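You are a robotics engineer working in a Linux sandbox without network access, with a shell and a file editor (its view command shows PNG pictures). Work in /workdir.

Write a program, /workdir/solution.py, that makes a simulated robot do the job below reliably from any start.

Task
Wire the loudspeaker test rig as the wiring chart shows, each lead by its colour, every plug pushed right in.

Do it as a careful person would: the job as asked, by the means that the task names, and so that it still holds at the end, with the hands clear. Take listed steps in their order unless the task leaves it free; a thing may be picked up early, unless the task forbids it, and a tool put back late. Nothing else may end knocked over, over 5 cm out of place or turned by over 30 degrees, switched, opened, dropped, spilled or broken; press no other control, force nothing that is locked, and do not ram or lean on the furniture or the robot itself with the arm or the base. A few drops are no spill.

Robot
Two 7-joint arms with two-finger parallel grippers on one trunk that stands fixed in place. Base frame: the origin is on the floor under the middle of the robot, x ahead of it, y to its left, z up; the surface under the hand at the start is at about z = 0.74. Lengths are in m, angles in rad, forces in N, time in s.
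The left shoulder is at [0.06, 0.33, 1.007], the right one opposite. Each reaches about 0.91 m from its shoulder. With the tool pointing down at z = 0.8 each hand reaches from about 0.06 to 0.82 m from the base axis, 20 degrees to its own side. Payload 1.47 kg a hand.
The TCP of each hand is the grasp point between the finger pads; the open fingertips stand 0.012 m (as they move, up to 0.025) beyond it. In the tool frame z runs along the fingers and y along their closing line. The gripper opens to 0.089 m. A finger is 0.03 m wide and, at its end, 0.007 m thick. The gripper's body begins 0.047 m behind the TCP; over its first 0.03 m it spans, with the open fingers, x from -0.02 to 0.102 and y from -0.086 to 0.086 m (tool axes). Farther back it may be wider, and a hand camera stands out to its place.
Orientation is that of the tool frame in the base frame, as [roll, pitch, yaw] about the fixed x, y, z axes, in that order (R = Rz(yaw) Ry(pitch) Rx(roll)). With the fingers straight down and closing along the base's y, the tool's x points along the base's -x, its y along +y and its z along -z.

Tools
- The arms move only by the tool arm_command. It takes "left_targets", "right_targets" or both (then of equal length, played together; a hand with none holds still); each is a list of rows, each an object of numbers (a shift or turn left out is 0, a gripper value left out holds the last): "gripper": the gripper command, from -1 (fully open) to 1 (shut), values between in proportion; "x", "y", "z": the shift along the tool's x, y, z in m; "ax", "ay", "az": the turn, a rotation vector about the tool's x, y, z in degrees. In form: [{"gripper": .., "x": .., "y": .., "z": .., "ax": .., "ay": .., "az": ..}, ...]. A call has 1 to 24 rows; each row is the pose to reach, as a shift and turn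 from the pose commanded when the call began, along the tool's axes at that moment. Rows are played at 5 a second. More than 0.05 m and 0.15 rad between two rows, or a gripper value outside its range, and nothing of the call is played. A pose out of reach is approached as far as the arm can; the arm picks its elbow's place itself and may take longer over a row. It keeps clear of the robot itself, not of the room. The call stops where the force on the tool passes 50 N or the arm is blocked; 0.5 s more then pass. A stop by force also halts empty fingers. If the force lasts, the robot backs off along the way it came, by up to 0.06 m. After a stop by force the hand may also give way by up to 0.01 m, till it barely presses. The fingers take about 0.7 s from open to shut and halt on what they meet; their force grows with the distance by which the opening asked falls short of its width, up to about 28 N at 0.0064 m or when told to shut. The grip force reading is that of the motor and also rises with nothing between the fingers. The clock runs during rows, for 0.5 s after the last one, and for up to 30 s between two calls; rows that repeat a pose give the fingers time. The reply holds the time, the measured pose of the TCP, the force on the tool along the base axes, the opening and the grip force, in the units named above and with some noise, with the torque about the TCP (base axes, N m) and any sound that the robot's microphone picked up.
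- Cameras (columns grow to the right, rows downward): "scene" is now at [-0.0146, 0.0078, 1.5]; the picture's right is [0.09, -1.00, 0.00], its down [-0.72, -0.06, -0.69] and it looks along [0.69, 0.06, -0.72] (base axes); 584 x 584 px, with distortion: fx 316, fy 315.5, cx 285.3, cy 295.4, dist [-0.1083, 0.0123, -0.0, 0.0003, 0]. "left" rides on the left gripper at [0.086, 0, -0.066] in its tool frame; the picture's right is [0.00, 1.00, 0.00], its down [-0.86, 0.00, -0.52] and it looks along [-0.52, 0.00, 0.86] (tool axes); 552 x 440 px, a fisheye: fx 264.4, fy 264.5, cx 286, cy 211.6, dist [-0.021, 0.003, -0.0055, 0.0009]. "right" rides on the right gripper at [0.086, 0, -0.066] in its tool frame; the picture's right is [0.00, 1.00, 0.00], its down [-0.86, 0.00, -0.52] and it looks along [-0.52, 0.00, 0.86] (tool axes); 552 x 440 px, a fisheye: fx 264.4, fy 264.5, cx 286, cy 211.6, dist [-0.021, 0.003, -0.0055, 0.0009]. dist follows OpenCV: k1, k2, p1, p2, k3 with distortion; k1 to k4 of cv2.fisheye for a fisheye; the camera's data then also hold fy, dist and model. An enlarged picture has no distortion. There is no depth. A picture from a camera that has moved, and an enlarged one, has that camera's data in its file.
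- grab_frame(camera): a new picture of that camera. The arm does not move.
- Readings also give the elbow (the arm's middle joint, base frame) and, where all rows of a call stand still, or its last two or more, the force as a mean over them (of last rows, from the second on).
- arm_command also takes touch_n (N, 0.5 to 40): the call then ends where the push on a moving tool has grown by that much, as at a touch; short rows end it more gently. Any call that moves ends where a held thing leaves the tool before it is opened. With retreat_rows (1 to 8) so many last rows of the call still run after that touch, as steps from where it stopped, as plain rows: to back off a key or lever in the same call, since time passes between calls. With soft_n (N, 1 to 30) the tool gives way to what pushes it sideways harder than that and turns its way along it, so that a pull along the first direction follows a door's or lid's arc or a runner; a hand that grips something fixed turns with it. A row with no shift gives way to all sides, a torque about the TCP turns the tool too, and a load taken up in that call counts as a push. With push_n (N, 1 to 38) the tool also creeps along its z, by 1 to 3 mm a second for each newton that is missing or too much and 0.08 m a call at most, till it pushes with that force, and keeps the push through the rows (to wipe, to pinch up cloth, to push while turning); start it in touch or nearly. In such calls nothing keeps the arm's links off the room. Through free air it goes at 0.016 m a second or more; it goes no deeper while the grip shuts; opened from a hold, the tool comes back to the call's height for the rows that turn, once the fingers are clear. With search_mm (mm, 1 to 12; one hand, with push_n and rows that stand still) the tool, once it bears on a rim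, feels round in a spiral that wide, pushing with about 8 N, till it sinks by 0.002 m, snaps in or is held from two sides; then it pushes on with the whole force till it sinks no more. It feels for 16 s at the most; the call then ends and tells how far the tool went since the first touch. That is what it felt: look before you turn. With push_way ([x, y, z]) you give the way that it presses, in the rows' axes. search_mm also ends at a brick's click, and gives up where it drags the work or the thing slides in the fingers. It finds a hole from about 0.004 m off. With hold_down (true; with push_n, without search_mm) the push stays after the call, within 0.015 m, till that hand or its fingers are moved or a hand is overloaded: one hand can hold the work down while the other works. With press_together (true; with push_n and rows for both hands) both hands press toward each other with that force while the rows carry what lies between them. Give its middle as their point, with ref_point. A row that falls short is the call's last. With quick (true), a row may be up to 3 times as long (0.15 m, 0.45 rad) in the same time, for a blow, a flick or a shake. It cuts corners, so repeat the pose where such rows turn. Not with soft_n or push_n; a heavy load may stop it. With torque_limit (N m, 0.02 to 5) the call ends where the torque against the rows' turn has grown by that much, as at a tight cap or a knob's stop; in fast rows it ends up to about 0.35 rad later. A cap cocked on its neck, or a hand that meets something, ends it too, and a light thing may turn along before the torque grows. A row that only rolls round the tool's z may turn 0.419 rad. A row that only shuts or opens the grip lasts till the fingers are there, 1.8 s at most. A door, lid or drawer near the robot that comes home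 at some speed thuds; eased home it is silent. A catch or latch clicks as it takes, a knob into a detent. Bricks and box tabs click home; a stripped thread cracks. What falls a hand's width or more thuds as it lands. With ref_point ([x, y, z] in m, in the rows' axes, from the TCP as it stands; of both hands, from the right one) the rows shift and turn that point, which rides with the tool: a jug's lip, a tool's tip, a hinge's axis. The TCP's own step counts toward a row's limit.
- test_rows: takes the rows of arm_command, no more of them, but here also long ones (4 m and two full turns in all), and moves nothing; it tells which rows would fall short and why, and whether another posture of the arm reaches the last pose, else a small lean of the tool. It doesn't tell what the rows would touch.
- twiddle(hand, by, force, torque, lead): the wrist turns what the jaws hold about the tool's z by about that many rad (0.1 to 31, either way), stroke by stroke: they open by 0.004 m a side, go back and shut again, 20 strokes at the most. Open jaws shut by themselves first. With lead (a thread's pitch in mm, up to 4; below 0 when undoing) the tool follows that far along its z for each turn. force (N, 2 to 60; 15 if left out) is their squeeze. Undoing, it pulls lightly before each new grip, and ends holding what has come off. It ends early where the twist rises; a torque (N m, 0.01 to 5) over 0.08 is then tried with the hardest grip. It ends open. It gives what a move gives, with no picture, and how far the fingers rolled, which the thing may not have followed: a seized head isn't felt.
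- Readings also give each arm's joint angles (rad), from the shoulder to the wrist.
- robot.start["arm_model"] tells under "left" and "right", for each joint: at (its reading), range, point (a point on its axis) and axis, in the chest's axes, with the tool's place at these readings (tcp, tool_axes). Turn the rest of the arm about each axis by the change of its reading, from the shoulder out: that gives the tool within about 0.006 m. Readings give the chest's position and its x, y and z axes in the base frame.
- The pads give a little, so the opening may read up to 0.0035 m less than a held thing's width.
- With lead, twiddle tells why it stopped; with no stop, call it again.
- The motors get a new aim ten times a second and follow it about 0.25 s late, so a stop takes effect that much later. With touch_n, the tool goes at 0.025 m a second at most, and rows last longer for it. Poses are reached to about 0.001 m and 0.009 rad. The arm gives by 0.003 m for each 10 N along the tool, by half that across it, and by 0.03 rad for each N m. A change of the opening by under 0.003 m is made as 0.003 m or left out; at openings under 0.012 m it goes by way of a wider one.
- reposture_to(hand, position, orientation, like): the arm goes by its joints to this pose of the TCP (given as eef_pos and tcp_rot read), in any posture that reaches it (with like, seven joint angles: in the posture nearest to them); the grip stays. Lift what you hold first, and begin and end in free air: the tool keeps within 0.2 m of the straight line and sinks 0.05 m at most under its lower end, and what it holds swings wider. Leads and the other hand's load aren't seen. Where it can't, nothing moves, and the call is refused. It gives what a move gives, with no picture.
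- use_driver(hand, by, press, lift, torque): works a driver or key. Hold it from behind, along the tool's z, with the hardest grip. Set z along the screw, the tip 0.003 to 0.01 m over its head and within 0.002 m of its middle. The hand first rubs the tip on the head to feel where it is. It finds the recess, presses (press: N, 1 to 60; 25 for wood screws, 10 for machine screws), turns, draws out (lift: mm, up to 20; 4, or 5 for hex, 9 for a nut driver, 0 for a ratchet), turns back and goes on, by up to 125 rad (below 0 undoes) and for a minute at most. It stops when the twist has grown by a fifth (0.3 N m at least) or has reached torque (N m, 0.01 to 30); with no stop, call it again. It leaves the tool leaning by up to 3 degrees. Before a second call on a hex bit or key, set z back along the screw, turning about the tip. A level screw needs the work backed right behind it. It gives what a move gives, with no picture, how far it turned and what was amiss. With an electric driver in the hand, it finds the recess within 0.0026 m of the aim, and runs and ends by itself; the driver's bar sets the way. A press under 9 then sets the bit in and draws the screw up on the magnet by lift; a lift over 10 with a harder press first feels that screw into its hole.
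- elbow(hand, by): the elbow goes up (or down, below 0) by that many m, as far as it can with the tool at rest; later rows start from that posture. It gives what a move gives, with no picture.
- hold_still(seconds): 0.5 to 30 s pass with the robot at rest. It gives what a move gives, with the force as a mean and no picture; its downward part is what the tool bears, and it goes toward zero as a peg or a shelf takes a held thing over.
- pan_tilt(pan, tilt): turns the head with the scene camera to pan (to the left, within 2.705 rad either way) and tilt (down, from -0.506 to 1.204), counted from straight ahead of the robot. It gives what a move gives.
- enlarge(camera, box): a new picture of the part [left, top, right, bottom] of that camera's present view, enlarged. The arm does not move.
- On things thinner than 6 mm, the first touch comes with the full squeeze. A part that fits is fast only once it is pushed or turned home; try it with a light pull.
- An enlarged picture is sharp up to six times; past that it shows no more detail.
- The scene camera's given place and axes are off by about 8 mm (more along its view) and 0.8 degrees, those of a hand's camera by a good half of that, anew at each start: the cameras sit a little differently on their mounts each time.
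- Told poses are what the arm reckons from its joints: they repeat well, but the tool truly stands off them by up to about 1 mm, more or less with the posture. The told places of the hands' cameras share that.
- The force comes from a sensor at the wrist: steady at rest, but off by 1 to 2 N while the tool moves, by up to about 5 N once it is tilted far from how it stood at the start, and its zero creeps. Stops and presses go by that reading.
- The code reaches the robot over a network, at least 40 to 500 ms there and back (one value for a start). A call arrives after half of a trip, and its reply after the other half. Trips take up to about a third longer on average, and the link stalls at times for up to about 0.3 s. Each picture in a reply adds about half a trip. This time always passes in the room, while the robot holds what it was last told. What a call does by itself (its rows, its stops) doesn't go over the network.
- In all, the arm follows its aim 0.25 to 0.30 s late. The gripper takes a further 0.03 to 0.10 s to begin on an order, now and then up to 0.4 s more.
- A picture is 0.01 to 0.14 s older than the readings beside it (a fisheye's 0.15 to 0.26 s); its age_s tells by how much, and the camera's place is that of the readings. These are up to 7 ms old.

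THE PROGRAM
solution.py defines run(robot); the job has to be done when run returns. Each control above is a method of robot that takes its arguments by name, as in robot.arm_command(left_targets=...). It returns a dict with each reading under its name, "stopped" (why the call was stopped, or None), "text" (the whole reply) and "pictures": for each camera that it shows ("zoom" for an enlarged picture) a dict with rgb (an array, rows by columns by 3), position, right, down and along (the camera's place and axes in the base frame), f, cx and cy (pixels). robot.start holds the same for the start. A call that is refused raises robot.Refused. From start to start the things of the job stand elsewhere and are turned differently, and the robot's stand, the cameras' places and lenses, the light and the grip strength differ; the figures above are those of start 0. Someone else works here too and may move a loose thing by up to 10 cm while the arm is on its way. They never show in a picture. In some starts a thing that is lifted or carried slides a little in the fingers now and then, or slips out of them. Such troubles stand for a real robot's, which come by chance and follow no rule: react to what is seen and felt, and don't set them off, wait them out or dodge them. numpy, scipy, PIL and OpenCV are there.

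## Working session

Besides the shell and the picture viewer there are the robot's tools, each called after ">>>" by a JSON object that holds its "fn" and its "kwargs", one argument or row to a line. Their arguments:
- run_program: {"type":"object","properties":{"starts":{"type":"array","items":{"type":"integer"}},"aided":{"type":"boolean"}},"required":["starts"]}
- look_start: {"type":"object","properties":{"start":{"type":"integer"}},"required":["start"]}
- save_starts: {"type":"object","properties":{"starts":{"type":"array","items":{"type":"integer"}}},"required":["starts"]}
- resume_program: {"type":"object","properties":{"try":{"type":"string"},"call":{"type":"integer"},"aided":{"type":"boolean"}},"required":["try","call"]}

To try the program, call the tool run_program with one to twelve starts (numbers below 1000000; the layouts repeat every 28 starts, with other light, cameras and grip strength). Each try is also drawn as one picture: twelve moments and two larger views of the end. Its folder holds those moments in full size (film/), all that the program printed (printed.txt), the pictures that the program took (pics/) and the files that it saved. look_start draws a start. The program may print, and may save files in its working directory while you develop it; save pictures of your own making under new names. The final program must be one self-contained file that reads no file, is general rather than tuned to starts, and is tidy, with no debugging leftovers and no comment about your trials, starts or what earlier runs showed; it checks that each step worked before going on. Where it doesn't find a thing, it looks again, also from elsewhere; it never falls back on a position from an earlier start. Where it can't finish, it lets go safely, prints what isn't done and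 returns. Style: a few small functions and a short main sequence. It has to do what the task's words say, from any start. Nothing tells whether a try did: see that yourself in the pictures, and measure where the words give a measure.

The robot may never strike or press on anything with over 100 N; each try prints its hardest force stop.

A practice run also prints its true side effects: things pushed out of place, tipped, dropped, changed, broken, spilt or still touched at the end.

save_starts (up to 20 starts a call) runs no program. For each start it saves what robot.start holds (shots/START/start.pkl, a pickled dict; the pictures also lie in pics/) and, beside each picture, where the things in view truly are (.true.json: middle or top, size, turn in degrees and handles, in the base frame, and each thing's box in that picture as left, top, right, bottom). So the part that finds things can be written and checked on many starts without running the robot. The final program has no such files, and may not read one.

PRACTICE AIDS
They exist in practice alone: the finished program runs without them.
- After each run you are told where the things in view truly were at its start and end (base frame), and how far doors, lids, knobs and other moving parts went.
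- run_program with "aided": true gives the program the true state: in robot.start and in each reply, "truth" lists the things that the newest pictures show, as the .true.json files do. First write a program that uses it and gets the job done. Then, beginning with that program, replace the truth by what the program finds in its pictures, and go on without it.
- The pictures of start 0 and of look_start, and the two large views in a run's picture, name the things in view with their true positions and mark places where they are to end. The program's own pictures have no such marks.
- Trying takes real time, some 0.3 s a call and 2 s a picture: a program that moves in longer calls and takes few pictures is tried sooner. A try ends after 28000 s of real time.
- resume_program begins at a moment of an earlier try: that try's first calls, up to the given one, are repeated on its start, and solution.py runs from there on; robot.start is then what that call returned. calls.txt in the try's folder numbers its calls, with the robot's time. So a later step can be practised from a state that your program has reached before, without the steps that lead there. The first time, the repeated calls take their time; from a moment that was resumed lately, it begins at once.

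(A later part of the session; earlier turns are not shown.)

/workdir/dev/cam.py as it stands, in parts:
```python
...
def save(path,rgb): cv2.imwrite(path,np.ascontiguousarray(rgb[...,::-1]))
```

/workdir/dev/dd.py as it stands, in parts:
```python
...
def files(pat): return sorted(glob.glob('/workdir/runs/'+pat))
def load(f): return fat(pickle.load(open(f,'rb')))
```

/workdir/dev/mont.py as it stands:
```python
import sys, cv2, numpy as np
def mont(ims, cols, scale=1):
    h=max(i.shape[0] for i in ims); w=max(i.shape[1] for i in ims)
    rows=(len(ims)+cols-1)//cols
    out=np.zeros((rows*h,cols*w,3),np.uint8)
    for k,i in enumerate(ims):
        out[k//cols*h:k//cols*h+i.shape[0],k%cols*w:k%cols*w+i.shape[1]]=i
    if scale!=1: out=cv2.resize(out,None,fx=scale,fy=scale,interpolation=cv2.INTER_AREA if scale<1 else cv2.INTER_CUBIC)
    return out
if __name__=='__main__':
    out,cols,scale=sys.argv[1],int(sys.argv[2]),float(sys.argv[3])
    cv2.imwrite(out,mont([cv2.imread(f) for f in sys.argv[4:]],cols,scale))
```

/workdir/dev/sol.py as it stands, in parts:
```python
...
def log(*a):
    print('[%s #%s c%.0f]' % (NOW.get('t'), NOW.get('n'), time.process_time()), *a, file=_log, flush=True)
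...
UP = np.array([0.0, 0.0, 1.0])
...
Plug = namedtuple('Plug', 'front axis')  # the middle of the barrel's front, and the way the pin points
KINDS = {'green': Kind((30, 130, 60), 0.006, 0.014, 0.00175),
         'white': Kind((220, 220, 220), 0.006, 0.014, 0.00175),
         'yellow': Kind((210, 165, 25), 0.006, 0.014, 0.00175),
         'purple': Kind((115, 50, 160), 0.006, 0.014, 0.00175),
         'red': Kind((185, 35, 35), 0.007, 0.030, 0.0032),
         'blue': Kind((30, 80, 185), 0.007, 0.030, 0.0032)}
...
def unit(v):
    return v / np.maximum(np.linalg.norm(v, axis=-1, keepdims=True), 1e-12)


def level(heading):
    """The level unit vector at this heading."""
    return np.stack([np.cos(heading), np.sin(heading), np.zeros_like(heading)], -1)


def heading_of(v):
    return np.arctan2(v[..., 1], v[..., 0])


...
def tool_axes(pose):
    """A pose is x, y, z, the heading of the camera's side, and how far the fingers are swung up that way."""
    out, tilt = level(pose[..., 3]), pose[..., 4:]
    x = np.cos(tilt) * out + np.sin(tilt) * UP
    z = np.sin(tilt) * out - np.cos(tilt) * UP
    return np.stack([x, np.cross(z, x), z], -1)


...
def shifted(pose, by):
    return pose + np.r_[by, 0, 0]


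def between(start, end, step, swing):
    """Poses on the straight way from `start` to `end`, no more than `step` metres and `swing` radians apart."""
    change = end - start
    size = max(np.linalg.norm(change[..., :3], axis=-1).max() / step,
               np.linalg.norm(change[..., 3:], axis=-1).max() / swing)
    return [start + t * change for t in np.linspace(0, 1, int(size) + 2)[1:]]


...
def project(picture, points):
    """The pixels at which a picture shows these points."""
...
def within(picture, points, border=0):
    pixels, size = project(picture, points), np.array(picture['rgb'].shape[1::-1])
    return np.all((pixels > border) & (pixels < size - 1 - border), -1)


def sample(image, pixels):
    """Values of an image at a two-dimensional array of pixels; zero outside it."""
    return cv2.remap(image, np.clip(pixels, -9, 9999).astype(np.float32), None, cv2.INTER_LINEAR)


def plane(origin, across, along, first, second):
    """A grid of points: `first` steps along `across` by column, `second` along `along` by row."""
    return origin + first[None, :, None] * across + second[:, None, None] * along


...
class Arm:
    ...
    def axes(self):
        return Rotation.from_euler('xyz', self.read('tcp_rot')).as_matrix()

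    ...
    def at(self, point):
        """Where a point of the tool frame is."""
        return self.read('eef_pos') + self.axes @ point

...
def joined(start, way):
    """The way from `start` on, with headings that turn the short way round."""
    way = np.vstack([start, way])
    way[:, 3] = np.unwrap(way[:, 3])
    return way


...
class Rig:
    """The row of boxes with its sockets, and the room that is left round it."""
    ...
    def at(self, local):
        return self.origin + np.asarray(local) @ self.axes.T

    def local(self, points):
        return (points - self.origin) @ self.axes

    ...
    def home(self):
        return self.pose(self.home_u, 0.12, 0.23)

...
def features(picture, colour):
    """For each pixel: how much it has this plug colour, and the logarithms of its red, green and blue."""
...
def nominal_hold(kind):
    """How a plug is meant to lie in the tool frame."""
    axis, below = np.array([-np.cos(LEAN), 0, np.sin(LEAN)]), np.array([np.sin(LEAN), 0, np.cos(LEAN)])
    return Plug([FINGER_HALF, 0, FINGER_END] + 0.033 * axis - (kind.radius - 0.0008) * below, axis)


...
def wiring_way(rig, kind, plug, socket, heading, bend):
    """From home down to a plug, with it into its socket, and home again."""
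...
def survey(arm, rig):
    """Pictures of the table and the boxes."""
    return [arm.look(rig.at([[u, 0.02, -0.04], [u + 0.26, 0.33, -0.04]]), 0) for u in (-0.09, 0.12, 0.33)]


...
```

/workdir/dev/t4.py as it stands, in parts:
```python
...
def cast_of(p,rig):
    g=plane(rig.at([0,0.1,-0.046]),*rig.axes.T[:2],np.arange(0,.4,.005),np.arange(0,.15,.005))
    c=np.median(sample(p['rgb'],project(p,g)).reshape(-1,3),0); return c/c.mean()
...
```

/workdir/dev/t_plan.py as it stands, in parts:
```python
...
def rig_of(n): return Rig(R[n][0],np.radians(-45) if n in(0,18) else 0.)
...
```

View /workdir/view/a.png

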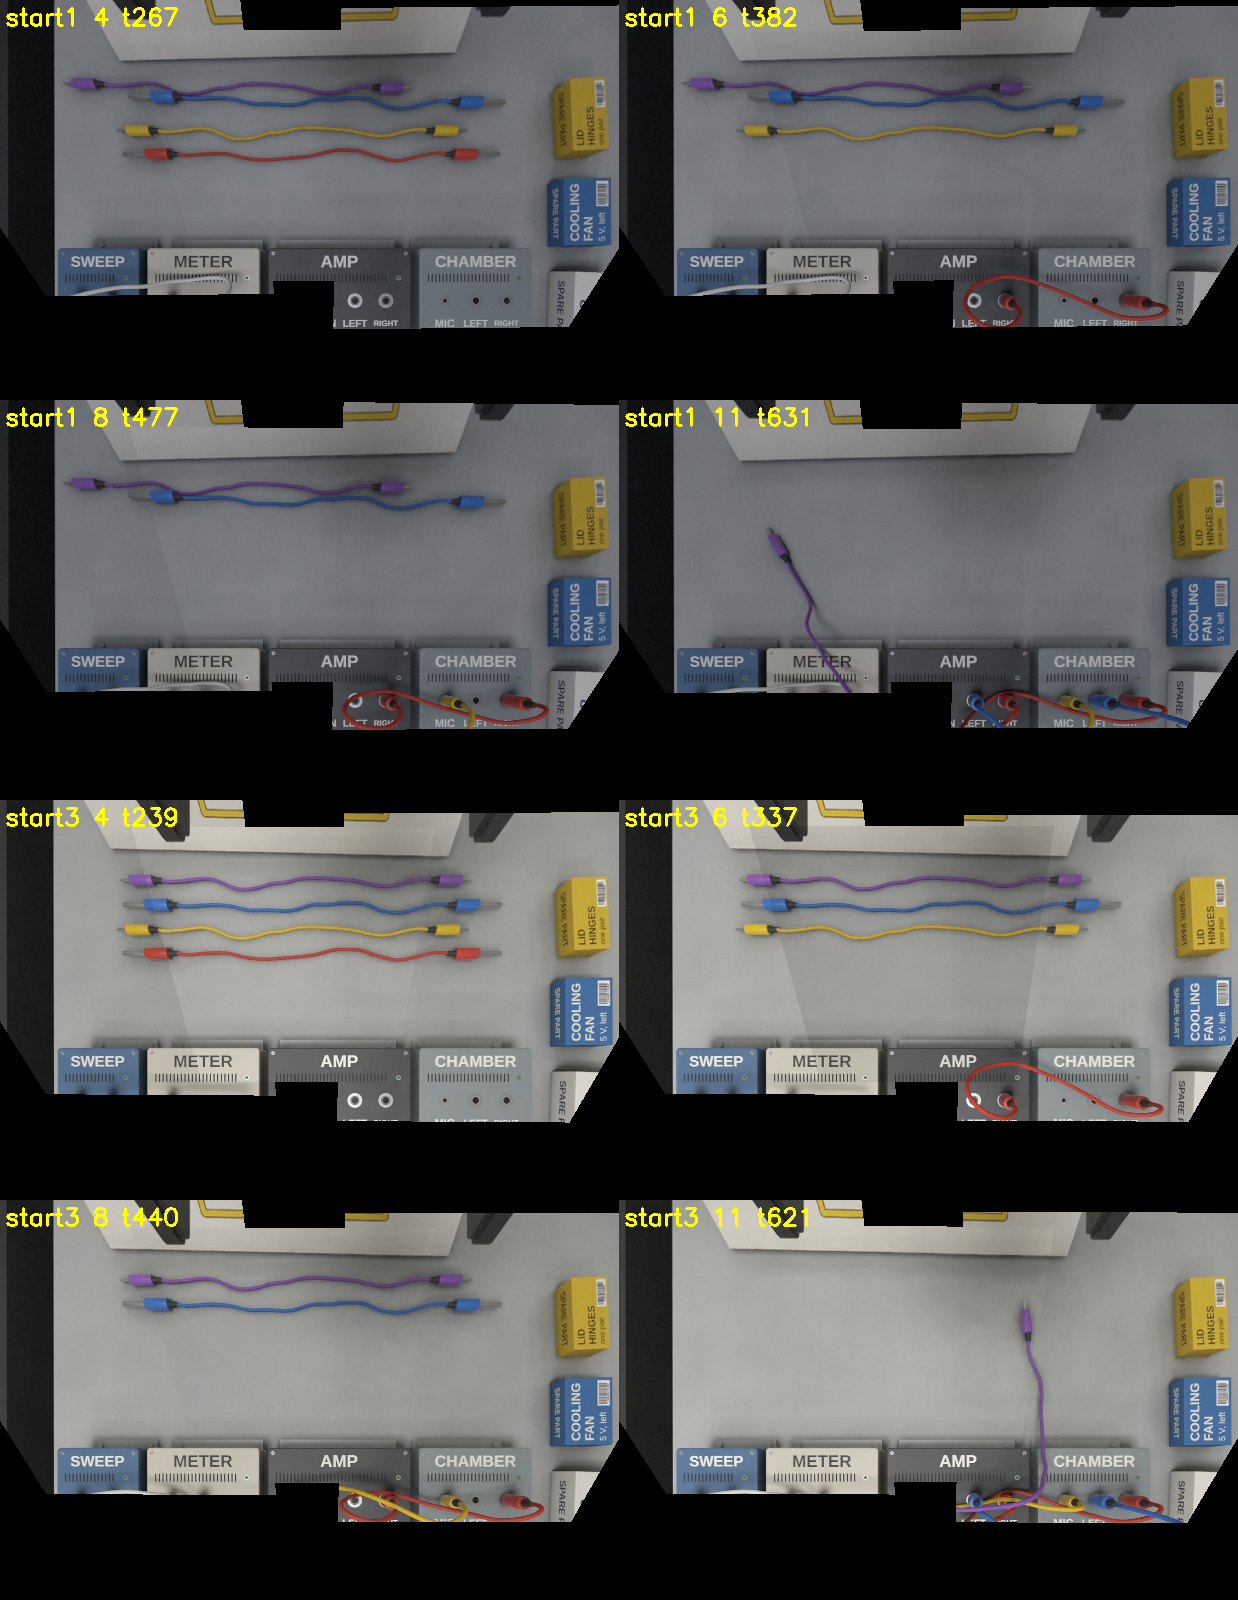

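```bash
cd /workdir/dev; python3 sum.py '017_start5' | cut -c1-200;  python3 sum.py '017_start10' | cut -c1-200; grep -n -A14 'enter touch' ../runs/017_start10/log.txt | sed -n 28,75p | cut -c1-150
```

```text
== 017_start5
 #2(near 1.9 dq 0.0)
#26 green [517 117] s1 L0.66 h1 d0 H-30 | a0.77 l11.9 r0.95 e5.8/8.6 PT-3.1/13.5 S-1.4/0.58
#61 green [53 110] s5 L0.68 h165 d14 H-15 | a0.74 l10.0 r0.97 e6.4/8.4 PT-6.0/16.4 S-0.4/0.73
#97 white [-25 131] s2 L0.69 h-178 d2 H-15 | a0.67 l12.4 r0.87 e4.3/9.0 PT-0.6/10.3 S1.6/0.64
#130 white [326 140] s0 L0.66 h23 d0 H-30 | a0.69 l12.1 r0.95 e3.8/10.0 PT-1.8/11.8 S-1.2/0.66
#162 red [495 175] s8 L0.68 h0 d0 H15 | a0.78 l11.4 r0.55 e5.0/8.7 PT-3.0/11.4 S-0.6/0.75
#202 red [141 165] s11 L0.65 h121 d0 H15 | a0.77 l11.3 r0.86 e3.5/10.1 PT-2.0/12.2 S-0.6/0.72
#242 yellow [19 207] s3 L0.72 h-180 d0 H-15 | a0.72 l12.2 r0.89 e4.8/9.4 PT-2.9/16.3 S-1.4/0.76
#276 yellow [339 171] s9 L0.66 h34 d0 H15 | a0.77 l11.7 r0.79 e3.6/7.6 PT-3.5/16.3 S-1.4/0.74
#311 blue [45 237] s7 L0.68 h180 d0 H15 | a0.85 l11.6 r0.59 e5.6/8.8 PF-5.9/24.8 S2.4/0.64 SHF0.5/39.1 S2.4/0.69 SHF0.2/39.4 S2.2/0.65
#391 blue [416 219] s10 L0.7 h102 d-1 H15 | a0.75 l11.6 r0.76 e5.0/8.6 PT-3.2/13.8 S-0.8/0.72
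#431 purple [23 265] s6 L0.66 h180 d0 H-15 | a0.77 l12.6 r0.57 e4.4/9.0 PF-4.0/21.6 S2.0/0.69 SHT-2.0/35.1 S-0.4/0.61
#483 purple [402 247] s4 L0.64 h82 d0 H-15 | a0.74 l12.3 r0.93 e5.8/7.5 PT-2.7/16.4 S-1.6/0.55 #514 END [0, 1, 2, 3, 4, 5, 6, 7, 8, 9, 10, 11]
== 017_start10

#27 green [23 119] s5 L0.68 h179 d0 H-15 | a0.77 l12.3 r0.96 e3.7/7.7 PT-2.3/16.7 S0.6/0.63
#62 green [453 133] s1 L0.62 h32 d4 H-30 | a0.7 l16.5 r0.94 e4.2/9.5 PT-2.0/11. S0.8/0.75
#94 white [23 147] s2 L0.7 h180 d2 H-15 | a0.73 l12.4 r0.89 e4.7/8.8 PT-1.5/12.4 S0.0/0.69
#127 white [346 130] s0 L0.65 h15 d1 H-15 | a0.71 l12.2 r0.95 e4.4/9.5 PT-0.2/11.4 S2.8/0.71
#159 red [457 177] s8 L0.64 h0 d1 H15 | a0.79 l10.5 r0.56 e7.7/7.7 PT-4.5/18.5 S-0.4/0.71
#201 red [95 167] s11 L0.68 h128 d7 H15 | a0.78 l11.5 r0.82 e6.0/8.0 PT-1.1/11.6 S-0.8/0.58
#239 yellow [21 207] s3 L0.72 h180 d0 H-15 | a0.69 l12.5 r0.62 e3.6/7.6 PF-3.2/31.7 S1.6/0.67 SHF0.5/39.9 S1.2/0.78
#288 yellow [347 169] s9 L0.66 h27 d-1 H15 | a0.74 l12.3 r0.79 e4.0/8.8 PT-1.8/15.8 S-0.2/0.57
#323 blue [45 237] s7 L0.67 h180 d0 H15 | a0.83 l11.1 r0.75 e2.2/8.1 PF-3.2/22.7 S2.4/0.62 SHT0.4/37.6 S2.2/0.75
#379 blue [416 219] s10 L0.68 h101 d0 H15 | a0.75 l11.9 r0.81 e6.8/10.0 PT-1.1/10.7 S1.0/0.58
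#417 purple [41 273] s6 L0.65 h179 d0 #421 TROUBLE the left arm has no clear way
#426 purple [41 273] s4 L0.61 h179 d-1 #430 TROUBLE the left arm has no clear way
#435 purple [43 273] s6 L0.65 h179 d0 H-15 | a0.73 l12.1 r0.95 e1.1/8.5 PT-1.3/12.8 S0.0/0.64
#468 purple [380 227] s4 L0.64 h88 d0 H-15 | a0.67 l13.0 r0.91 e4.1/7.6 PT-0.6/12.6 S-1.4/0.69 #497 END [0, 1, 2, 3, 4, 5, 6, 7, 8, 9, 10, 11]
115-[146.1 #94 c27]   found yellow [(0.95, [21.0, 207.0], 180), (0.95, [433.0, 205.0], 0)]
116-[146.1 #94 c27]   found purple [(0.93, [453.0, 267.0], 0), (0.92, [41.0, 273.0], 180)]
117-[146.1 #94 c27]   found red [(0.98, [457.0, 177.0], 0), (0.98, [45.0, 177.0], 180)]
118-[146.1 #94 c28]   found blue [(0.97, [45.0, 237.0], 180), (0.97, [459.0, 237.0], 0)]
--
143:[180.5 #115 c30]   enter touch 4.7 depth 8.8 [-0.3  0.6  4. ]
144-[181.6 #116 c30]    press 6.7 [0.4 0.1 9.1] False
145-[182.6 #117 c30]    press 5.4 [-0.2  0.7 13.8] False
146-[183.8 #118 c30]    press 1.5 [-0.2  0.8 12.4] True
147-[183.8 #118 c30]   pushed True -1.5 [-0.2  0.8 12.4]
148-[188.1 #121 c30]    move left 4 off [0.8 0.3 0.7] q [-0.18  0.48  0.11  2.27  1.15  1.44 -2.75] elbow [0.24 0.36 1.24] unforeseen 0.01 near 0.1
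149-[188.1 #122 c30]   standing white 0.0 0.69
150-[191.6 #123 c30]    move left 13 off [-1.   0.4 -0.1] q [ 0.06  0.23  0.24  1.62 -0.06  1.29 -1.26] elbow [0.18 0.31 1.28] unforeseen 0.01 near 0.
151-[191.6 #123 c30]   plan 0.1 0 of 1  {}
152-[193.0 #127 c30]   found green []
153-[193.0 #127 c31]   found white [(1.0, [346.0, 130.0], 22), (0.49, [184.0, 50.0], -23), (0.46, [73.0, 55.0], 0)]
154-[193.0 #127 c31]   found yellow [(0.96, [21.0, 207.0], 180), (0.95, [433.0, 207.0], 0)]
155-[193.0 #127 c32]   found purple [(0.95, [453.0, 267.0], 0), (0.94, [41.0, 273.0], 180)]
156-[193.0 #127 c32]   found red [(0.98, [457.0, 177.0], 0), (0.97, [45.0, 177.0], 180)]
157-[193.0 #127 c33]   found blue [(0.97, [45.0, 237.0], 180), (0.97, [459.0, 237.0], 0)]
--
181:[223.8 #147 c35]   enter touch 4.4 depth 9.5 [ 0.2 -1.4  6.7]
182-[224.9 #148 c35]    press 5.7 [-0.6  1.6 11.3] False
183-[226.0 #149 c35]    press 2.8 [ 0.3 -0.4 11.4] True
184-[226.0 #149 c35]   pushed True -0.2 [ 0.3 -0.4 11.4]
185-[230.7 #152 c35]    move left 4 off [-0.8 -0.   0.5] q [-0.43  0.31  0.35  2.61  1.14  1.34 -2.88] elbow [0.19 0.37 1.27] unforeseen 0.0 near 0.2
186-[230.7 #153 c35]   standing white 2.8 0.71
187-[234.4 #154 c35]    move left 14 off [-0.4  0.6  0.2] q [-0.39  0.3   0.76  1.61 -0.21  1.32 -1.16] elbow [0.19 0.34 1.28] unforeseen 0.07 near 0.
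188-[234.4 #154 c35]   plan 0.1 0 of 1  {}
189-[235.3 #158 c35]   found green []
190-[235.3 #158 c35]   found white []
191-[235.3 #158 c36]   found yellow [(0.97, [23.0, 207.0], 180), (0.95, [433.0, 207.0], 0)]
192-[235.3 #158 c36]   found purple [(0.96, [453.0, 267.0], 0), (0.94, [43.0, 273.0], 180)]
193-[235.3 #158 c36]   found red [(0.98, [457.0, 177.0], 0), (0.95, [47.0, 177.0], 180)]
194-[235.3 #158 c37]   found blue [(0.97, [459.0, 237.0], 0), (0.97, [47.0, 237.0], 180)]
195-[235.3 #158 c37]   plan 26.09 8 of 64 swing {23: 0.2}
--
220:[267.8 #179 c39]   enter touch 7.7 depth 7.7 [-0.2 -0.2 -0.3]
221-[268.9 #180 c39]    press 22.7 [-0.9  0.2 -0.2] False
222-[269.9 #181 c39]    press 19.5 [ 1.3 -0.3 -0.3] False
223-[271.0 #182 c39]    press 18.6 [-1.7  2.2  4.2] False
224-[272.1 #183 c39]    press 17.6 [-1.1  1.   6.3] False
225-[273.1 #184 c39]    press 14.9 [0.5 0.7 6.6] False
226-[274.1 #185 c39]    press 11.9 [-0.2  0.4  6.4] False
227-[275.2 #186 c39]    press 11.8 [-2.   1.1 11.5] False
228-[276.2 #187 c39]    press 10.6 [ 0.1  0.2 13.5] False
229-[277.3 #188 c39]    press 9.2 [-2.   1.7 17.4] False
230-[278.4 #189 c39]    press 8.8 [-1.6  1.7 20.9] False
```

```bash
cd /workdir/dev; cat t_plan.py t_job.py t4.py | cut -c1-220; ls ../shots; cat t7.py | head -30
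```

```text
import time,pickle,sys
from sol import *
import cam
R=pickle.load(open('rigs.pkl','rb'))
class Fake:
    Refused=KeyError
    def __init__(s,n): s.start=cam.start(n); s.r=dict(s.start); s.ch={h:Chain(s.start,h) for h in('left','right')}
    def setq(s,h,q):
        t,M,P,A=s.ch[h].forward(q[None]); s.r=dict(s.r,stopped=None); s.r.update({h+'_eef_pos':t[0],h+'_tcp_rot':Rotation.from_matrix(M[0]).as_euler('xyz'),h+'_joint angles':q,h+'_elbow':P[0,3]}); return s.r
    def reposture_to(s,hand,position,orientation,like): return s.setq(hand,np.array(like))
    def arm_command(s,**kw):
        h='left' if 'left_targets' in kw else 'right'; p=np.array(s.r[h+'_eef_pos']); M=Rotation.from_euler('xyz',s.r[h+'_tcp_rot']).as_matrix(); q=np.array(s.r[h+'_joint angles'])[None]
        for r in kw[h+'_targets']:
            N=M@turn(np.radians([r['ax'],r['ay'],r['az']])); x,y,z=N.T
            q,_=s.ch[h].follow(q,np.r_[p+M@[r['x'],r['y'],r['z']],heading_of(np.cross(UP,y)),np.arctan2(x[2],-z[2])][None],4)
        return s.setq(h,q[0])
def rig_of(n): return Rig(R[n][0],np.radians(-45) if n in(0,18) else 0.)
if __name__=='__main__':
  import sol
  if len(sys.argv)>2: sol.log=lambda *a:None
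  for n in eval(sys.argv[1]):
    f=Fake(n); rig=rig_of(n); L,Rr=Arm(f,'left'),Arm(f,'right')
    arm,idle=(Rr,L) if n in(0,18) else (L,Rr)
    try:
        park(idle,rig); go_home(arm,rig); out=[]
        for u, v, w, heading, tilt in [(0.10, 0.0, 0.09, -1.2, 0), (0.15, 0.05, 0.07, 0, 1.2),(0.32, 0.05, 0.07, 0, 1.2), (0.36, 0.0, 0.09, 1.2, 0)]:
            changes = np.array(list(product([0, -0.4, 0.4, -0.8, 0.8], [1, 0.7, 0.3], [0, -0.08, 0.08])))
            ways = [[arm.pose, rig.pose(u + du, v, w, heading + turned, tilt * share), rig.home] for turned, share, du in changes]
            k=set_out(arm, rig, ways, np.abs(changes - [0, 1, 0]) @ [3, 5, 5], may_swing=False); arm.move(ways[k][1]); out.append(changes[k].tolist())
        print(n,'ok',idle.pose.round(2),out)
    except Trouble as e: print(n,e)
from t_plan import *
import json,sol
sol.log=lambda *a:None
if __name__=='__main__':
 for n in eval(sys.argv[1]):
    f=Fake(n); rig=rig_of(n); L,Rr=Arm(f,'left'),Arm(f,'right')
    arm=Rr if n in(0,18) else L
    go_home(arm,rig); print('start',n,rig.origin)
    kind=KINDS['green']
    for name,u,h in(('near',0.0,np.pi),('far',0.42,0)):
      plug=Plug(rig.at([u,0.17,-0.04]),level(np.array(rig.heading+h)))
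      for s in (0,2,5,8,11):
        row=[]
        for hd in np.radians([-45,-30,-15,0,15,30,45,60]):
            c,k,p=plan(arm,rig,[wiring_way(rig,kind,plug,s,hd,b) for b in (-.5,.3)])
            row.append('%4.1f/%-2d%s'%(c,NOW['worst'].argmax(),'ab'[k]) if k is not None else '   -    ')
        print(name.ljust(4),'%2d'%s,' '.join(row))
from dd import *
from sol import *
import cam,time
from mont import mont
def truth(things,col):
    T=[t for t in things if t['name'].startswith(col)]
    if not T: return []
    ends=np.array([t for t in T if 'lead' in t['name']][0]['corners']); out=[]
    for t in T:
        if 'plug' in t['name']:
            c=np.array(t['centre']); e=ends[np.argmin(np.linalg.norm(ends-c,axis=1))]; a=unit(c-e); L=t['size'][2]
            out.append(Plug(c+a*(0.038-L/2),a))
    return out
def cast_of(p,rig):
    g=plane(rig.at([0,0.1,-0.046]),*rig.axes.T[:2],np.arange(0,.4,.005),np.arange(0,.15,.005))
    c=np.median(sample(p['rgb'],project(p,g)).reshape(-1,3),0); return c/c.mean()
def draw(p,col,pl,im):
    pts,nr,parts=outline(KINDS[col],pl.front[None],pl.axis[None],p['position'])
    for u in project(p,pts[0]): cv2.circle(im,tuple(np.rint(u*16).astype(int).tolist()),14,(255,0,255),-1,shift=4)
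if __name__=='__main__':
  ims=[]
  for n in (0,1,8,12,15,20):
    d=load(files(f'010_start{n}/d*home.pkl')[0]); rig=Rig(d['origin'],d['heading']); cast=cast_of(d['pictures'][3],rig)
    P=[dict(p,cast=cast) for p in d['pictures'][:3]]
    print('start',n)
    for col in KINDS:
        t=time.time(); F=peaks(*spot_plugs(P,col,rig.at([0.235,0.17,-0.039]),rig.axes,(0.62,0.26)),0.15); T=truth(d['things'],col)
        print(' ',col.ljust(6),' '.join('%.2f(%s)'%(s,'%.0f'%(min(np.linalg.norm(p.front-q.front) for q in T)*1000) if T else '?') for s,p in F),end=' |')
        for f in files(f'010_start{n}/d*close.pkl'):
            C=[dict(p,cast=cast) for p in load(f)['pictures']]
            for s,pl in F[:2]:
                if C and all(within(p,pl.front,40) and within(p,pl.front-0.038*pl.axis,20) for p in C):
                    sc,q=fit_plug(C,col,pl); tr=min(T,key=lambda t:np.linalg.norm(t.front-q.front)) if T else q
                    print(' %.2f'%sc,((q.front-tr.front)*1000).round(1),'z%.1f'%(q.front[2]*1000-740),'dip%.0f'%np.degrees(-q.axis[2]),end='')
                    im=C[1]['rgb'].copy(); draw(C[1],col,q,im); u=project(C[1],q.front-0.012*q.axis); ims.append(cv2.getRectSubPix(im,(160,260),tuple(u)))
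        print()
  cam.save('../view/a.png',mont(ims,10))
0
1
10
11
12
13
14
15
16
17
18
19
2
20
21
22
23
24
25
26
27
3
4
5
6
7
8
9
from t4 import *
import sys
def edges(picture, image, points, normals, blur):
    inside, outside = (sample(image, project(picture, points + sign * blur * normals)) for sign in (-1, 1))
    return inside - outside
def fit_held2(axes, tcp, picture, colour, guess):
    kind = KINDS[colour]
    image = np.log(cv2.GaussianBlur(picture['rgb'].astype(np.float32), (0, 0), 1.3) + 8)
    def plugs(x):
        lean = np.arcsin(guess.axis[2]) + x[:, 2]
        axis = np.column_stack([-np.cos(lean), 0 * lean, np.sin(lean)])
        return (guess.front + (x[:, :1] - BARREL / 2) * guess.axis) * [1, 0, 1] + x[:, 1:2] * [0, 1, 0] + axis * BARREL / 2, axis
    def terms(x):
        front, axis = plugs(x)
        points, normals, parts = outline(kind, tcp + front @ axes.T, axis @ axes.T, picture['position'])
        step = edges(picture, image, points, normals, 0.0003)
        size = np.linalg.norm(step, axis=2)
        soft = size / (size + 0.25)
        return np.column_stack([np.tanh(step[:, parts == 'neck'].max(2) / 1.0).mean(1), np.tanh(-step[:, parts == 'relief'].max(2) / 0.6).mean(1), soft[:, parts == 'front'].mean(1), soft[:, parts == 'pin'].mean(1)])
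    def score(x):
        return terms(x) @ [0.25, 0.1, 0.35, 0.3] - 0.02 * np.log1p(np.sum(np.square(x / [0.003, 0.001, 0.06]), 1))
    grid = np.array(list(product(np.arange(-0.008, 0.008, 0.0004), np.arange(-0.001, 0.0011, 0.0005), np.arange(-0.2, 0.2, 0.01))))
    x, best = climb(score, grid[score(grid).argmax()], [0.0003, 0.0003, 0.008], 4)
    front, axis = plugs(x[None])
    return best, Plug(front[0], axis[0]), x, terms(x[None])[0]
if __name__=='__main__':
  ims=[]
  for f in files(sys.argv[1])[int(sys.argv[2]):int(sys.argv[3])]:
    d=load(f); p=d['pictures'][0]; im=p['rgb'].copy()
    nom=nominal_hold(KINDS[d['colour']]); t=time.time()
```

```bash
cd /workdir/dev; cat cam.py dd.py | cut -c1-200; ls ../shots/20 ../shots/20/pics; python3 - <<'E'
from t_plan import *
import json,glob
for n in range(28):
    rig=rig_of(n); T={}
    for f in glob.glob(f'../shots/{n}/pics/*.true.json'):
        j=json.load(open(f)); j=j if isinstance(j,list) else j.get('things')
        for t in j:
            if 'plug' in t['name']:
                c=rig.local(np.array(t['centre']))*1000; T[(t['name'][0]+t['name'][1],round(c[0]/5))]=(round(c[0]),round(c[1]),round(c[2]+46))
    out=''
    for col in ('gr','wh','re','ye','bl','pu'):
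        out+=' '+col[0].upper()+''.join('(%d,%d%s)'%(v[0],v[1],',z%d'%v[2] if v[2]>9 else '') for k,v in sorted(T.items()) if k[0]==col)
    print('%2d'%n,rig.origin[:2].round(3),out)
E
```

```text
import numpy as np, cv2, pickle, json
def project(p, P):
    P=np.asarray(P,float)
    d=P-np.asarray(p['position'])
    x=d@np.asarray(p['right']); y=d@np.asarray(p['down']); z=d@np.asarray(p['along'])
    m=p.get('model'); k=p.get('dist')
    if m=='fisheye':
        r=np.hypot(x,y)+1e-12; th=np.arctan2(r,z); t2=th*th
        td=th*(1+t2*(k[0]+t2*(k[1]+t2*(k[2]+t2*k[3]))))
        u,v=x/r*td,y/r*td
    else:
        z=np.maximum(z,1e-6)
        u,v=x/z,y/z
        if m=='radial':
            r2=u*u+v*v; s=1+r2*(k[0]+r2*(k[1]+r2*k[4]))
            u,v=u*s+2*k[2]*u*v+k[3]*(r2+2*u*u), v*s+k[2]*(r2+2*v*v)+2*k[3]*u*v
    return np.stack([p['cx']+p['f']*u,p['cy']+p.get('fy',p['f'])*v],-1)
def ortho(p,z,x0,x1,y0,y1,res):
    xs=np.arange(x1,x0,-res); ys=np.arange(y1,y0,-res)
    X,Y=np.meshgrid(xs,ys,indexing='ij')
    uv=project(p,np.stack([X,Y,np.full_like(X,z)],-1)).astype(np.float32)
    return cv2.remap(np.ascontiguousarray(p['rgb']),uv[...,0],uv[...,1],cv2.INTER_CUBIC)
def start(n): return pickle.load(open(f'/workdir/shots/{n}/start.pkl','rb'))
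def load(path):
    p=json.load(open(path.replace('.png','.json')))
    p={k:(np.array(v) if isinstance(v,list) else v) for k,v in p.items()}
    p['rgb']=cv2.imread(path)[...,::-1].copy()
    return p
def save(path,rgb): cv2.imwrite(path,np.ascontiguousarray(rgb[...,::-1]))
import pickle,glob,cv2,numpy as np
def fat(v):
    if isinstance(v,dict): return {k:(cv2.imdecode(x,1) if k=='rgb' and x.ndim<3 else fat(x)) for k,x in v.items()}
    if isinstance(v,list): return [fat(x) for x in v]
    return v
def files(pat): return sorted(glob.glob('/workdir/runs/'+pat))
def load(f): return fat(pickle.load(open(f,'rb')))
../shots/20:
pics
start.pkl

../shots/20/pics:
000_left.json
000_left.png
000_left.true.json
000_right.json
000_right.png
000_right.true.json
000_scene.json
000_scene.png
000_scene.true.json
 0 [ 0.365 -0.046]  G(79,103)(465,100) W(63,140)(450,134) R(55,170)(457,169) Y(39,199)(425,199) B(109,235)(511,257) P
 1 [ 0.291 -0.039]  G(-7,124)(379,122) W(67,154)(453,149) R(55,184)(457,185) Y(39,214)(425,214) B(62,256)(464,249) P
 2 [0.29  0.025]  G(86,91)(471,106) W(18,109)(403,124) R(67,166)(469,162) Y(40,200)(426,200) B(70,234)(472,236) P
 3 [0.3  0.02]  G(-23,97)(363,105) W(28,127)(414,144) R(46,175)(448,175) Y(30,205) B(46,235)(448,235) P(34,266)
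 4 [0.29 0.02]  G(97,96)(482,114) W(40,145)(426,146) R(56,175)(458,176) Y(40,205)(426,205) B(56,235)(458,235) P
 5 [ 0.296 -0.039]  G(119,116)(505,125) W(-14,139)(372,155) R(87,183)(489,181) Y(34,214)(420,214) B(50,244)(452,244) P
 6 [0.295 0.015]  G(94,102)(480,101) W(51,134)(437,139) R(25,173)(427,178) Y(54,209)(440,210) B(88,248)(489,267) P
 7 [ 0.29 -0.03]  G(114,96)(497,128) W(11,94)(394,137) R(56,175)(458,176) Y(40,205)(426,205) B(56,235)(458,235) P
 8 [ 0.297 -0.033]  G(-17,95)(368,116) W(33,147)(419,148) R(40,183)(442,179) Y(-29,225)(356,206) B(70,153,z11)(454,223) P
 9 [0.34  0.105]  G(111,170)(488,114) W(2,118)(387,144) R(91,188)(492,161) Y(40,220)(426,220) B(56,250)(458,250) P
10 [0.3  0.07]  G(32,116)(418,107) W(30,145)(416,146) R(46,175)(448,176) Y(30,205)(416,205) B(46,235)(448,235) P
11 [0.345 0.12 ]  G(75,106)(461,94) W(-4,108)(381,141) R(51,175)(453,175) Y(35,205)(421,205) B(82,234)(484,237) P
12 [ 0.295 -0.03 ]  G(119,111)(505,114) W(36,118)(422,137) R(104,162)(506,179) Y(35,205)(421,205) B(-15,253)(387,238) P
13 [0.29  0.015]  G(52,120)(437,100) W(40,150)(426,150) R(56,180)(458,180) Y(40,210)(426,210) B(139,233)(532,308) P
14 [0.295 0.02 ]  G(-10,93)(376,96) W(2,130)(388,132) R(68,168)(469,157) Y(35,205)(421,205) B(51,235)(453,235) P
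15 [0.295 0.115]  G(107,128) W(20,102)(396,162) R(64,164)(466,178) Y(35,210)(421,210) B(51,240)(453,240) P(35,270)
16 [0.29 0.02]  G(65,108)(451,97) W(46,140)(432,140) R(56,175)(458,175) Y(40,205)(426,205) B(56,235)(458,235) P
17 [0.29  0.115]  G(15,111)(401,101) W(102,147)(488,138) R(64,181)(466,177) Y(40,210)(426,210) B(56,240)(458,240) P
18 [ 0.261 -0.161]  G(38,114)(424,108) W(31,145)(417,145) R(47,175)(450,174) Y(9,204)(395,205) B(47,234)(450,235) P
19 [0.345 0.075]  G(-6,90)(380,94) W(24,136)(410,138) R(51,170)(453,171) Y(35,200)(421,200) B(51,230)(453,231) P
20 [0.299 0.119]  G(117,68)(497,133) W(22,123)(408,135) R(47,174)(449,172) Y(31,206)(417,206) B(47,236)(449,236) P
21 [ 0.295 -0.035]  G(-1,118)(384,98) W(32,148)(418,145) R(60,179)(462,178) Y(35,210)(421,210) B(82,244)(484,241) P
22 [ 0.3  -0.04]  G(73,76)(454,104) W(-32,125)(353,139) R(78,188)(480,194) Y(-4,214)(382,215) B(46,245)(448,245) P
23 [0.295 0.075]  G(44,111)(425,69) W(135,84)(512,103) R(101,160)(502,186) Y(35,200)(421,200) B(51,230)(453,230) P
24 [ 0.3   -0.035]  G(98,113)(484,111) W(23,116)(408,133) R(15,172)(417,170) Y(46,209)(432,209) B(46,240)(448,240) P
25 [0.29  0.025]  G(73,106)(458,111) W(40,140)(426,140) R(56,170)(458,170) Y(40,200)(426,200) B(56,230)(458,230) P
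26 [0.295 0.025]  G(100,86)(485,106) W(6,103)(391,126) R(51,170)(453,171) Y(35,200)(421,200) B(51,230)(453,237) P
27 [0.345 0.065]  G(78,112)(464,101) W(41,141)(427,146) R(1,174)(403,176) Y(35,210)(421,210) B(47,245)(449,257) P
```

```bash
cd /workdir/dev; python3 sum.py '017_start15' | cut -c1-250; python3 sum.py '017_start8' | cut -c1-250; grep -B9 -A8 'left the tool' ../runs/017_start15/log.txt | cut -c1-200
```

```text
== 017_start15

#26 white [5 96] s2 L0.7 h-174 d3 H-15 | a0.68 l13.3 r0.84 e3.2/8.2 PT1.5/9.9 S1.2/0.75
#57 white [338 150] s0 L0.7 h26 d10 H-30 | a0.69 l12.7 r0.89 e0.8/6.9 PT3.4/10.3 S2.2/0.73
#85 green [507 143] s5 L0.62 h3 d0 H-15 | a0.77 l12.4 r0.97 e4.6/8.5 PT0.1/10.6 S1.4/0.7
#117 green [41 144] s1 L0.68 h166 d0 H-30 DOWN1.6 | a0.77 l12.9 r0.93 e1.4/8.3 PT-0.5/15.7 S1.2/0.69
#153 red [471 175] s8 L0.68 h2 d0 H15 | a0.79 l9.9 r0.5 e6.5/10.6 PT-4.0/11.1 S-0.6/0.71
#192 red [97 167] s11 L0.69 h128 d7 H15 | a0.69 l11.8 r0.92 e7.9/7.9 PT0.3/11.5 S1.6/0.59
#229 yellow [21 207] s3 L0.74 h180 d1 H-15 | a0.77 l13.1 r0.4 e-0.9/6.4 PT3.5/10.1 S0.0/0.74
#258 yellow [339 171] s9 L0.68 h33 d1 H15 | a0.78 l12.6 r0.68 e0.7/5.4 #278 {'stopped': 'stopped in row 2 (left hand): the held thing left the tool; the commanded pose is n #279 TROUBLE the left hand was stopped
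#285 blue [45 237] s7 L0.69 h180 d0 H15 | a0.82 l11.4 r0.86 e3.9/11.9 PT-2.4/15.9 S0.4/0.7
#324 blue [414 219] s10 L0.69 h100 d0 H15 | a0.78 l11.9 r0.83 e6.4/8.4 PF-6.7/24.7 S1.6/0.68 SHT2.7/14.5 S-0.4/0.74
#379 purple [21 267] s6 L0.67 h180 d0 H-15 | a0.77 l12.5 r0.96 e2.1/8.4 PT-2.1/18.3 S1.2/0.63
#413 purple [362 231] s4 L0.68 h94 d0 H-15 | a0.77 l12.5 r0.4 e4.0/8.5 PT-0.0/13.4 S1.0/0.7 #445 TROUBLE no plug was found within reach #448 TROUBLE no plug was found within reach #451 TROUBLE no plug was found within reach #454 TROUBLE no plug was f
== 017_start8

#26 green [-27 92] s5 L0.71 h-177 d0 H-15 | a0.79 l13.0 r0.97 e2.1/8.0 PT1.3/15.1 S0.6/0.5
#59 green [379 112] s1 L0.65 h6 d-1 H-30 | a0.78 l12.5 r0.96 e2.3/7.1 PT0.7/10.5 S0.4/0.77
#91 white [19 144] s2 L0.57 h179 d3 H-15 | a0.7 l13.0 r0.94 e2.8/7.5 PT0.2/12.2 S0.4/0.72
#123 white [344 130] s0 L0.66 h17 d0 H-15 | a0.75 l13.0 r0.96 e3.3/7.8 PT0.0/12.9 S-0.8/0.7
#155 red [447 179] s8 L0.63 h0 d1 H15 | a0.84 l12.7 r0.82 e1.5/7.7 PT0.5/13.2 S-0.8/0.56
#193 red [91 181] s11 L0.64 h133 d0 H15 | a0.78 l12.7 r0.91 e1.0/7.9 PT1.0/15.1 S-0.4/0.7
#232 yellow [371 205] s9 L0.69 h3 d-1 H15 | a0.78 l12.7 r0.25 e1.2/7.9 PT0.4/14.5 S0.4/0.8
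#267 yellow [139 151] s3 L0.7 h139 d5 H-15 | a0.72 l16.3 r0.87 e4.9/9.1 PT-3.0/13.5 S-1.0/0.62
#301 purple [365 253] s6 L0.64 h-1 d-1 H15 | a0.77 l12.7 r0.43 e3.3/6.2 PF6.7/36.6 S7.6/0.4
#339 blue [461 222] s7 L0.69 h-5 d0 H-15 | a0.82 l12.1 r0.75 e2.0/8.0 PT-0.0/16.6 S-0.4/0.73
#378 purple [69 197] s4 L0.63 h117 d0 H-15 | a0.74 l13.2 r0.8 e2.5/7.0 PT-0.9/16.7 S-0.8/0.58 #412 TROUBLE no plug was found within reach #415 TROUBLE no plug was found within reach #418 TROUBLE no plug was found within reach #421 TROUBLE no plug was
[423.8 #270 c50]    move left 3 off [ 0.4 -0.2 -0.5] q [-0.19  0.85  0.2   1.64  1.49  1.16 -2.46] elbow [0.31 0.37 1.16] unforeseen 0.01 near 0.1
[425.0 #271 c50]    sight -4 [ 0.6 -0.  -0.1] [-0.1  0.6 -0.2]
[426.1 #272 c50]    sight -2 [-0.6  0.5  0.9] [ 0.4  0.2 -0.3]
[427.3 #273 c50]    sight 0 [ 0.4 -0.4  0.4] [-1.   0.6  2.5]
[428.4 #274 c50]    press 4.6 [-0.2  0.4  5.2] False
[429.6 #275 c50]    press 2.5 [-0.8  0.1  5.4] False
[430.7 #276 c50]    press 2.0 [-1.2  1.1  8.3] False
[431.9 #277 c50]    press 1.6 [-2.6  2.3 13.4] False
[431.9 #277 c50]   enter touch 0.7 depth 5.4 [-2.6  2.3 13.4]
[433.3 #278 c50]    ! arm_command {'stopped': 'stopped in row 2 (left hand): the held thing left the tool; the commanded pose is now the ', 'stopped in row 2 (left hand)': 'the held thing left the too
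[434.2 #279 c50] TROUBLE the left hand was stopped
[434.2 #279 c50]   plan 0.27 0 of 3  {}
[436.4 #280 c50]    move left 7 off [-0.1  0.6  0.3] q [-0.22  0.48  0.22  1.71  1.44  1.2  -2.14] elbow [0.24 0.36 1.24] unforeseen 0.01 near 0.1
[436.4 #280 c50]   plan 0.1 0 of 1  {}
[439.6 #281 c50]    move left 12 off [ 0.1  0.1 -0.1] q [ 0.15  0.22  0.03  1.62 -0.01  1.3  -1.4 ] elbow [0.17 0.31 1.28] unforeseen 0.01 near 0.1
[441.1 #285 c50]   found green []
[441.1 #285 c50]   found white []
[441.1 #285 c51]   found yellow []
```

```bash
cd /workdir/dev; cat > t13.py <<'E'
from sol import *
import re,glob,sys
def cases(pat):
  out=[]
  for f in sorted(glob.glob('../runs/'+pat+'/log.txt')):
    found={}; pend=None
    for l in open(f):
        m=re.search(r'found (\w+) (\[.*\])',l)
        if m:
            found[m[1]]=eval(m[2])
            if pend and pend['col']==m[1]:
                if found[m[1]] and 'H' in pend and pend.get('ok'): out.append(dict(pend,after=found[m[1]][0]))
                pend=None
        m=re.search(r'>> (\w+) \[\s*(\S+)\s+(\S+?)\s*\] socket (\d+)(?: tow \[(.*)\])?',l)
        if m and len([x for x in found[m[1]] if x[0]>.6])==2:
            p=np.array([float(m[2]),float(m[3])]); a,b=sorted(found[m[1]][:2],key=lambda x:np.linalg.norm(x[1]-p))
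            pend=dict(run=f.split('/')[2],col=m[1],plug=a,other=b,s=int(m[4]),tow=np.array(m[5].split(),float)/1000 if m[5] else np.zeros(3))
        m=re.search(r'way heading (\S+) bend (\S+)',l)
        if m and pend: pend.update(H=float(m[1]),bend=float(m[2]))
        if 'pushed' in l and pend: pend['ok']=1
  return out
rig=Rig([0,0,0.786],0.)
def P(x): return Plug(rig.at([x[1][0]/1000,x[1][1]/1000,-0.04]),level(np.radians(np.array(x[2],float))))
def sim(c,a,L,lag=0.0):
    k=KINDS[c['col']]; w=wiring_way(rig,k,P(c['plug']),c['s'],np.radians(c['H']),c['bend']); h=nominal_hold(k)
    way=joined(w.grasp,[w.lifted,w.halfway,w.gate,shifted(w.seat,(k.pin+.022)*UP)]); place=P(c['other']).front.copy(); ax=P(c['other']).axis
    tail=place-lag*ax
    for leg in zip(way,way[1:]):
        for pose in between(*leg,.02,.2):
            an=pose[:3]+tool_axes(pose)@(h.front-a*h.axis); r=np.sqrt(max((L-lag)**2-(an[2]-tail[2])**2,0)); d=(tail-an)*[1,1,0]
            if np.linalg.norm(d)>r:
                tail=tail-d+unit(d)*r
                if lag: ax=unit(place-tail); place=tail+lag*ax
                else: place=tail; ax=unit(d)
    return place[:2]*1000,np.degrees(heading_of(ax))
if __name__=='__main__':
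  C=cases(sys.argv[1])
  fit=least_squares(lambda x:np.concatenate([sim(c,*x)[0]-c['after'][1] for c in C]),[.1,.33,.05],loss='soft_l1',f_scale=5,x_scale=.01,diff_step=1e-3); print(fit.x)
  for c in C:
    p,h=sim(c,*fit.x); print(c['run'][9:],c['col'][0],c['plug'][1],c['s'],c['other'][1],'->',c['after'][1:],'model',(p-c['after'][1]).round(),round(h))
E
python3 t13.py '017*'; grep -h shoulder ../runs/017*/log.txt | cut -c1-100
```

```text
[0.2144 0.479  0.1381]
1 g [-25.0, 117.0] 5 [387.0, 115.0] -> ([379.0, 112.0], 11) model [-1.  3.] 2
1 w [49.0, 147.0] 2 [457.0, 141.0] -> ([367.0, 126.0], 11) model [-4. -5.] 16
1 r [457.0, 177.0] 8 [45.0, 177.0] -> ([121.0, 161.0], 135) model [-1. -1.] 162
1 y [21.0, 207.0] 3 [433.0, 207.0] -> ([337.0, 169.0], 34) model [11. 18.] 19
1 b [51.0, 249.0] 7 [465.0, 243.0] -> ([416.0, 221.0], 101) model [-12.   3.] 33
1 p [365.0, 259.0] 6 [-45.0, 265.0] -> ([53.0, 199.0], 124) model [-2. 25.] 147
10 g [23.0, 119.0] 5 [435.0, 109.0] -> ([453.0, 133.0], 34) model [-18. -24.] 0
10 w [23.0, 147.0] 2 [433.0, 147.0] -> ([346.0, 130.0], 22) model [ 2. -1.] 16
10 r [457.0, 177.0] 8 [47.0, 177.0] -> ([95.0, 167.0], 124) model [11. -6.] 159
10 y [21.0, 207.0] 3 [433.0, 207.0] -> ([347.0, 169.0], 34) model [ 1. 18.] 19
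10 b [45.0, 237.0] 7 [459.0, 237.0] -> ([416.0, 219.0], 101) model [-12.   2.] 32
10 p [43.0, 273.0] 6 [453.0, 267.0] -> ([380.0, 227.0], 79) model [-0. 20.] 30
15 w [5.0, 96.0] 2 [406.0, 164.0] -> ([338.0, 150.0], 23) model [ -7. -24.] 27
15 g [507.0, 143.0] 5 [95.0, 122.0] -> ([41.0, 144.0], 169) model [ 54. -22.] -169
15 r [471.0, 175.0] 8 [57.0, 171.0] -> ([97.0, 167.0], 124) model [11. -8.] 161
15 y [21.0, 207.0] 3 [433.0, 207.0] -> ([339.0, 171.0], 34) model [ 9. 16.] 19
15 b [45.0, 237.0] 7 [457.0, 237.0] -> ([414.0, 219.0], 101) model [-12.   2.] 32
15 p [21.0, 267.0] 6 [433.0, 267.0] -> ([362.0, 231.0], 101) model [ 3. 18.] 31
3 g [-31.0, 99.0] 5 [379.0, 107.0] -> ([381.0, 103.0], 0) model [-8.  4.] 2
3 w [19.0, 126.0] 2 [429.0, 147.0] -> ([346.0, 130.0], 22) model [-3. -2.] 17
3 r [457.0, 177.0] 8 [45.0, 177.0] -> ([119.0, 161.0], 135) model [-6.  1.] 161
3 y [21.0, 207.0] 3 [433.0, 207.0] -> ([337.0, 171.0], 34) model [11. 16.] 19
3 b [43.0, 239.0] 7 [457.0, 237.0] -> ([416.0, 219.0], 101) model [-14.   2.] 32
3 p [25.0, 269.0] 6 [437.0, 269.0] -> ([366.0, 231.0], 101) model [ 1. 19.] 31
5 g [517.0, 117.0] 1 [105.0, 109.0] -> ([53.0, 110.0], 169) model [6. 6.] 166
5 w [-25.0, 131.0] 2 [383.0, 147.0] -> ([326.0, 140.0], 22) model [-9. -6.] 15
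5 r [495.0, 175.0] 8 [81.0, 177.0] -> ([141.0, 165.0], 124) model [-2.  1.] 164
5 y [19.0, 207.0] 3 [433.0, 207.0] -> ([339.0, 171.0], 34) model [ 9. 15.] 19
5 b [45.0, 237.0] 7 [457.0, 237.0] -> ([416.0, 219.0], 101) model [-14.   2.] 32
5 p [23.0, 265.0] 6 [433.0, 265.0] -> ([402.0, 247.0], 79) model [-16.   2.] 31
8 g [-27.0, 92.0] 5 [383.0, 115.0] -> ([379.0, 112.0], 11) model [-7.  2.] 3
8 w [19.0, 144.0] 2 [433.0, 147.0] -> ([344.0, 130.0], 22) model [ 2. -1.] 16
8 r [447.0, 179.0] 8 [37.0, 184.0] -> ([91.0, 181.0], 135) model [ 20. -22.] 158
8 y [371.0, 205.0] 9 [-39.0, 228.0] -> ([139.0, 151.0], 135) model [-15.   6.] 153
8 p [365.0, 253.0] 6 [-47.0, 259.0] -> ([69.0, 199.0], 124) model [-6. 23.] 153
[208.4 #126 c30]   shoulder True 0.0068 4.0 [-0.2  1.4 22.4]
[687.7 #468 c59]   shoulder True 0.0077 -1.2 [-0.2  0.6 30.4]
[392.1 #279 c46]   shoulder False 0.0077 0.5 [-0.6  1.4 39.9]
[507.6 #370 c52]   shoulder True 0.0077 0.4 [-2.2  1.  37.6]
[558.8 #370 c57]   shoulder True 0.0067 2.7 [-0.3  0.5 14.5]
[386.5 #278 c45]   shoulder True 0.0073 2.2 [-1.7  0.2 24.4]
[503.6 #374 c52]   shoulder False 0.0076 0.3 [-1.8  0.5 38.6]
[522.3 #391 c52]   shoulder False 0.0076 0.2 [-0.1  0.  36.4]
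[625.0 #363 c53]   shoulder False 0.0075 0.5 [-1.1  0.5 39.1]
[651.0 #381 c53]   shoulder False 0.0075 0.2 [-1.   0.6 39.4]
[798.5 #474 c59]   shoulder True 0.0082 -2.0 [-1.6  1.4 35.1]
```

```bash
cd /workdir/dev; python3 -c "import mujoco" 2>&1 | tail -1; nproc; cat > t14.py <<'E'
from t4 import *
import sys
def maps(pictures, rig, colour):
    grid = plane(rig.at([0, 0, -0.043]), *rig.axes.T[:2], np.arange(-90, 570) / 1000, np.arange(60, 340) / 1000)
    return np.max([sample(features(p, colour)[..., 0], project(p, grid)) for p in pictures], 0)
ims=[]
for a in sys.argv[1:]:
    if a.startswith('010'):
        d=load(files(f'{a}/d*home.pkl')[0]); rig=Rig(d['origin'],d['heading']); cast=cast_of(d['pictures'][3],rig); P=[dict(p,cast=cast) for p in d['pictures'][:3]]
    else:
        d=load(files(f'{a}/d*survey.pkl')[0]); rig=Rig(d['origin'],d['heading']); P=d['pictures']
    grid = plane(rig.at([0, 0, -0.043]), *rig.axes.T[:2], np.arange(-90, 570) / 1000, np.arange(60, 340) / 1000)
    im=np.zeros(grid.shape,np.uint8); raw=im.copy()
    for p in P[::2]+P[1:2]:
        m=within(p,grid,2); raw[m]=sample(p['rgb'],project(p,grid))[m]
    for c in KINDS: im[maps(P,rig,c)>0.45]=KINDS[c].rgb
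    ims+=[np.uint8(255*(raw[::-1]/255)**.75),im[::-1]]
cam.save('../view/a.png',mont(ims,2))
E
python3 t14.py 017_start1 017_start8 017_start15 010_start12 010_start20 010_start0
```

```text
2
```

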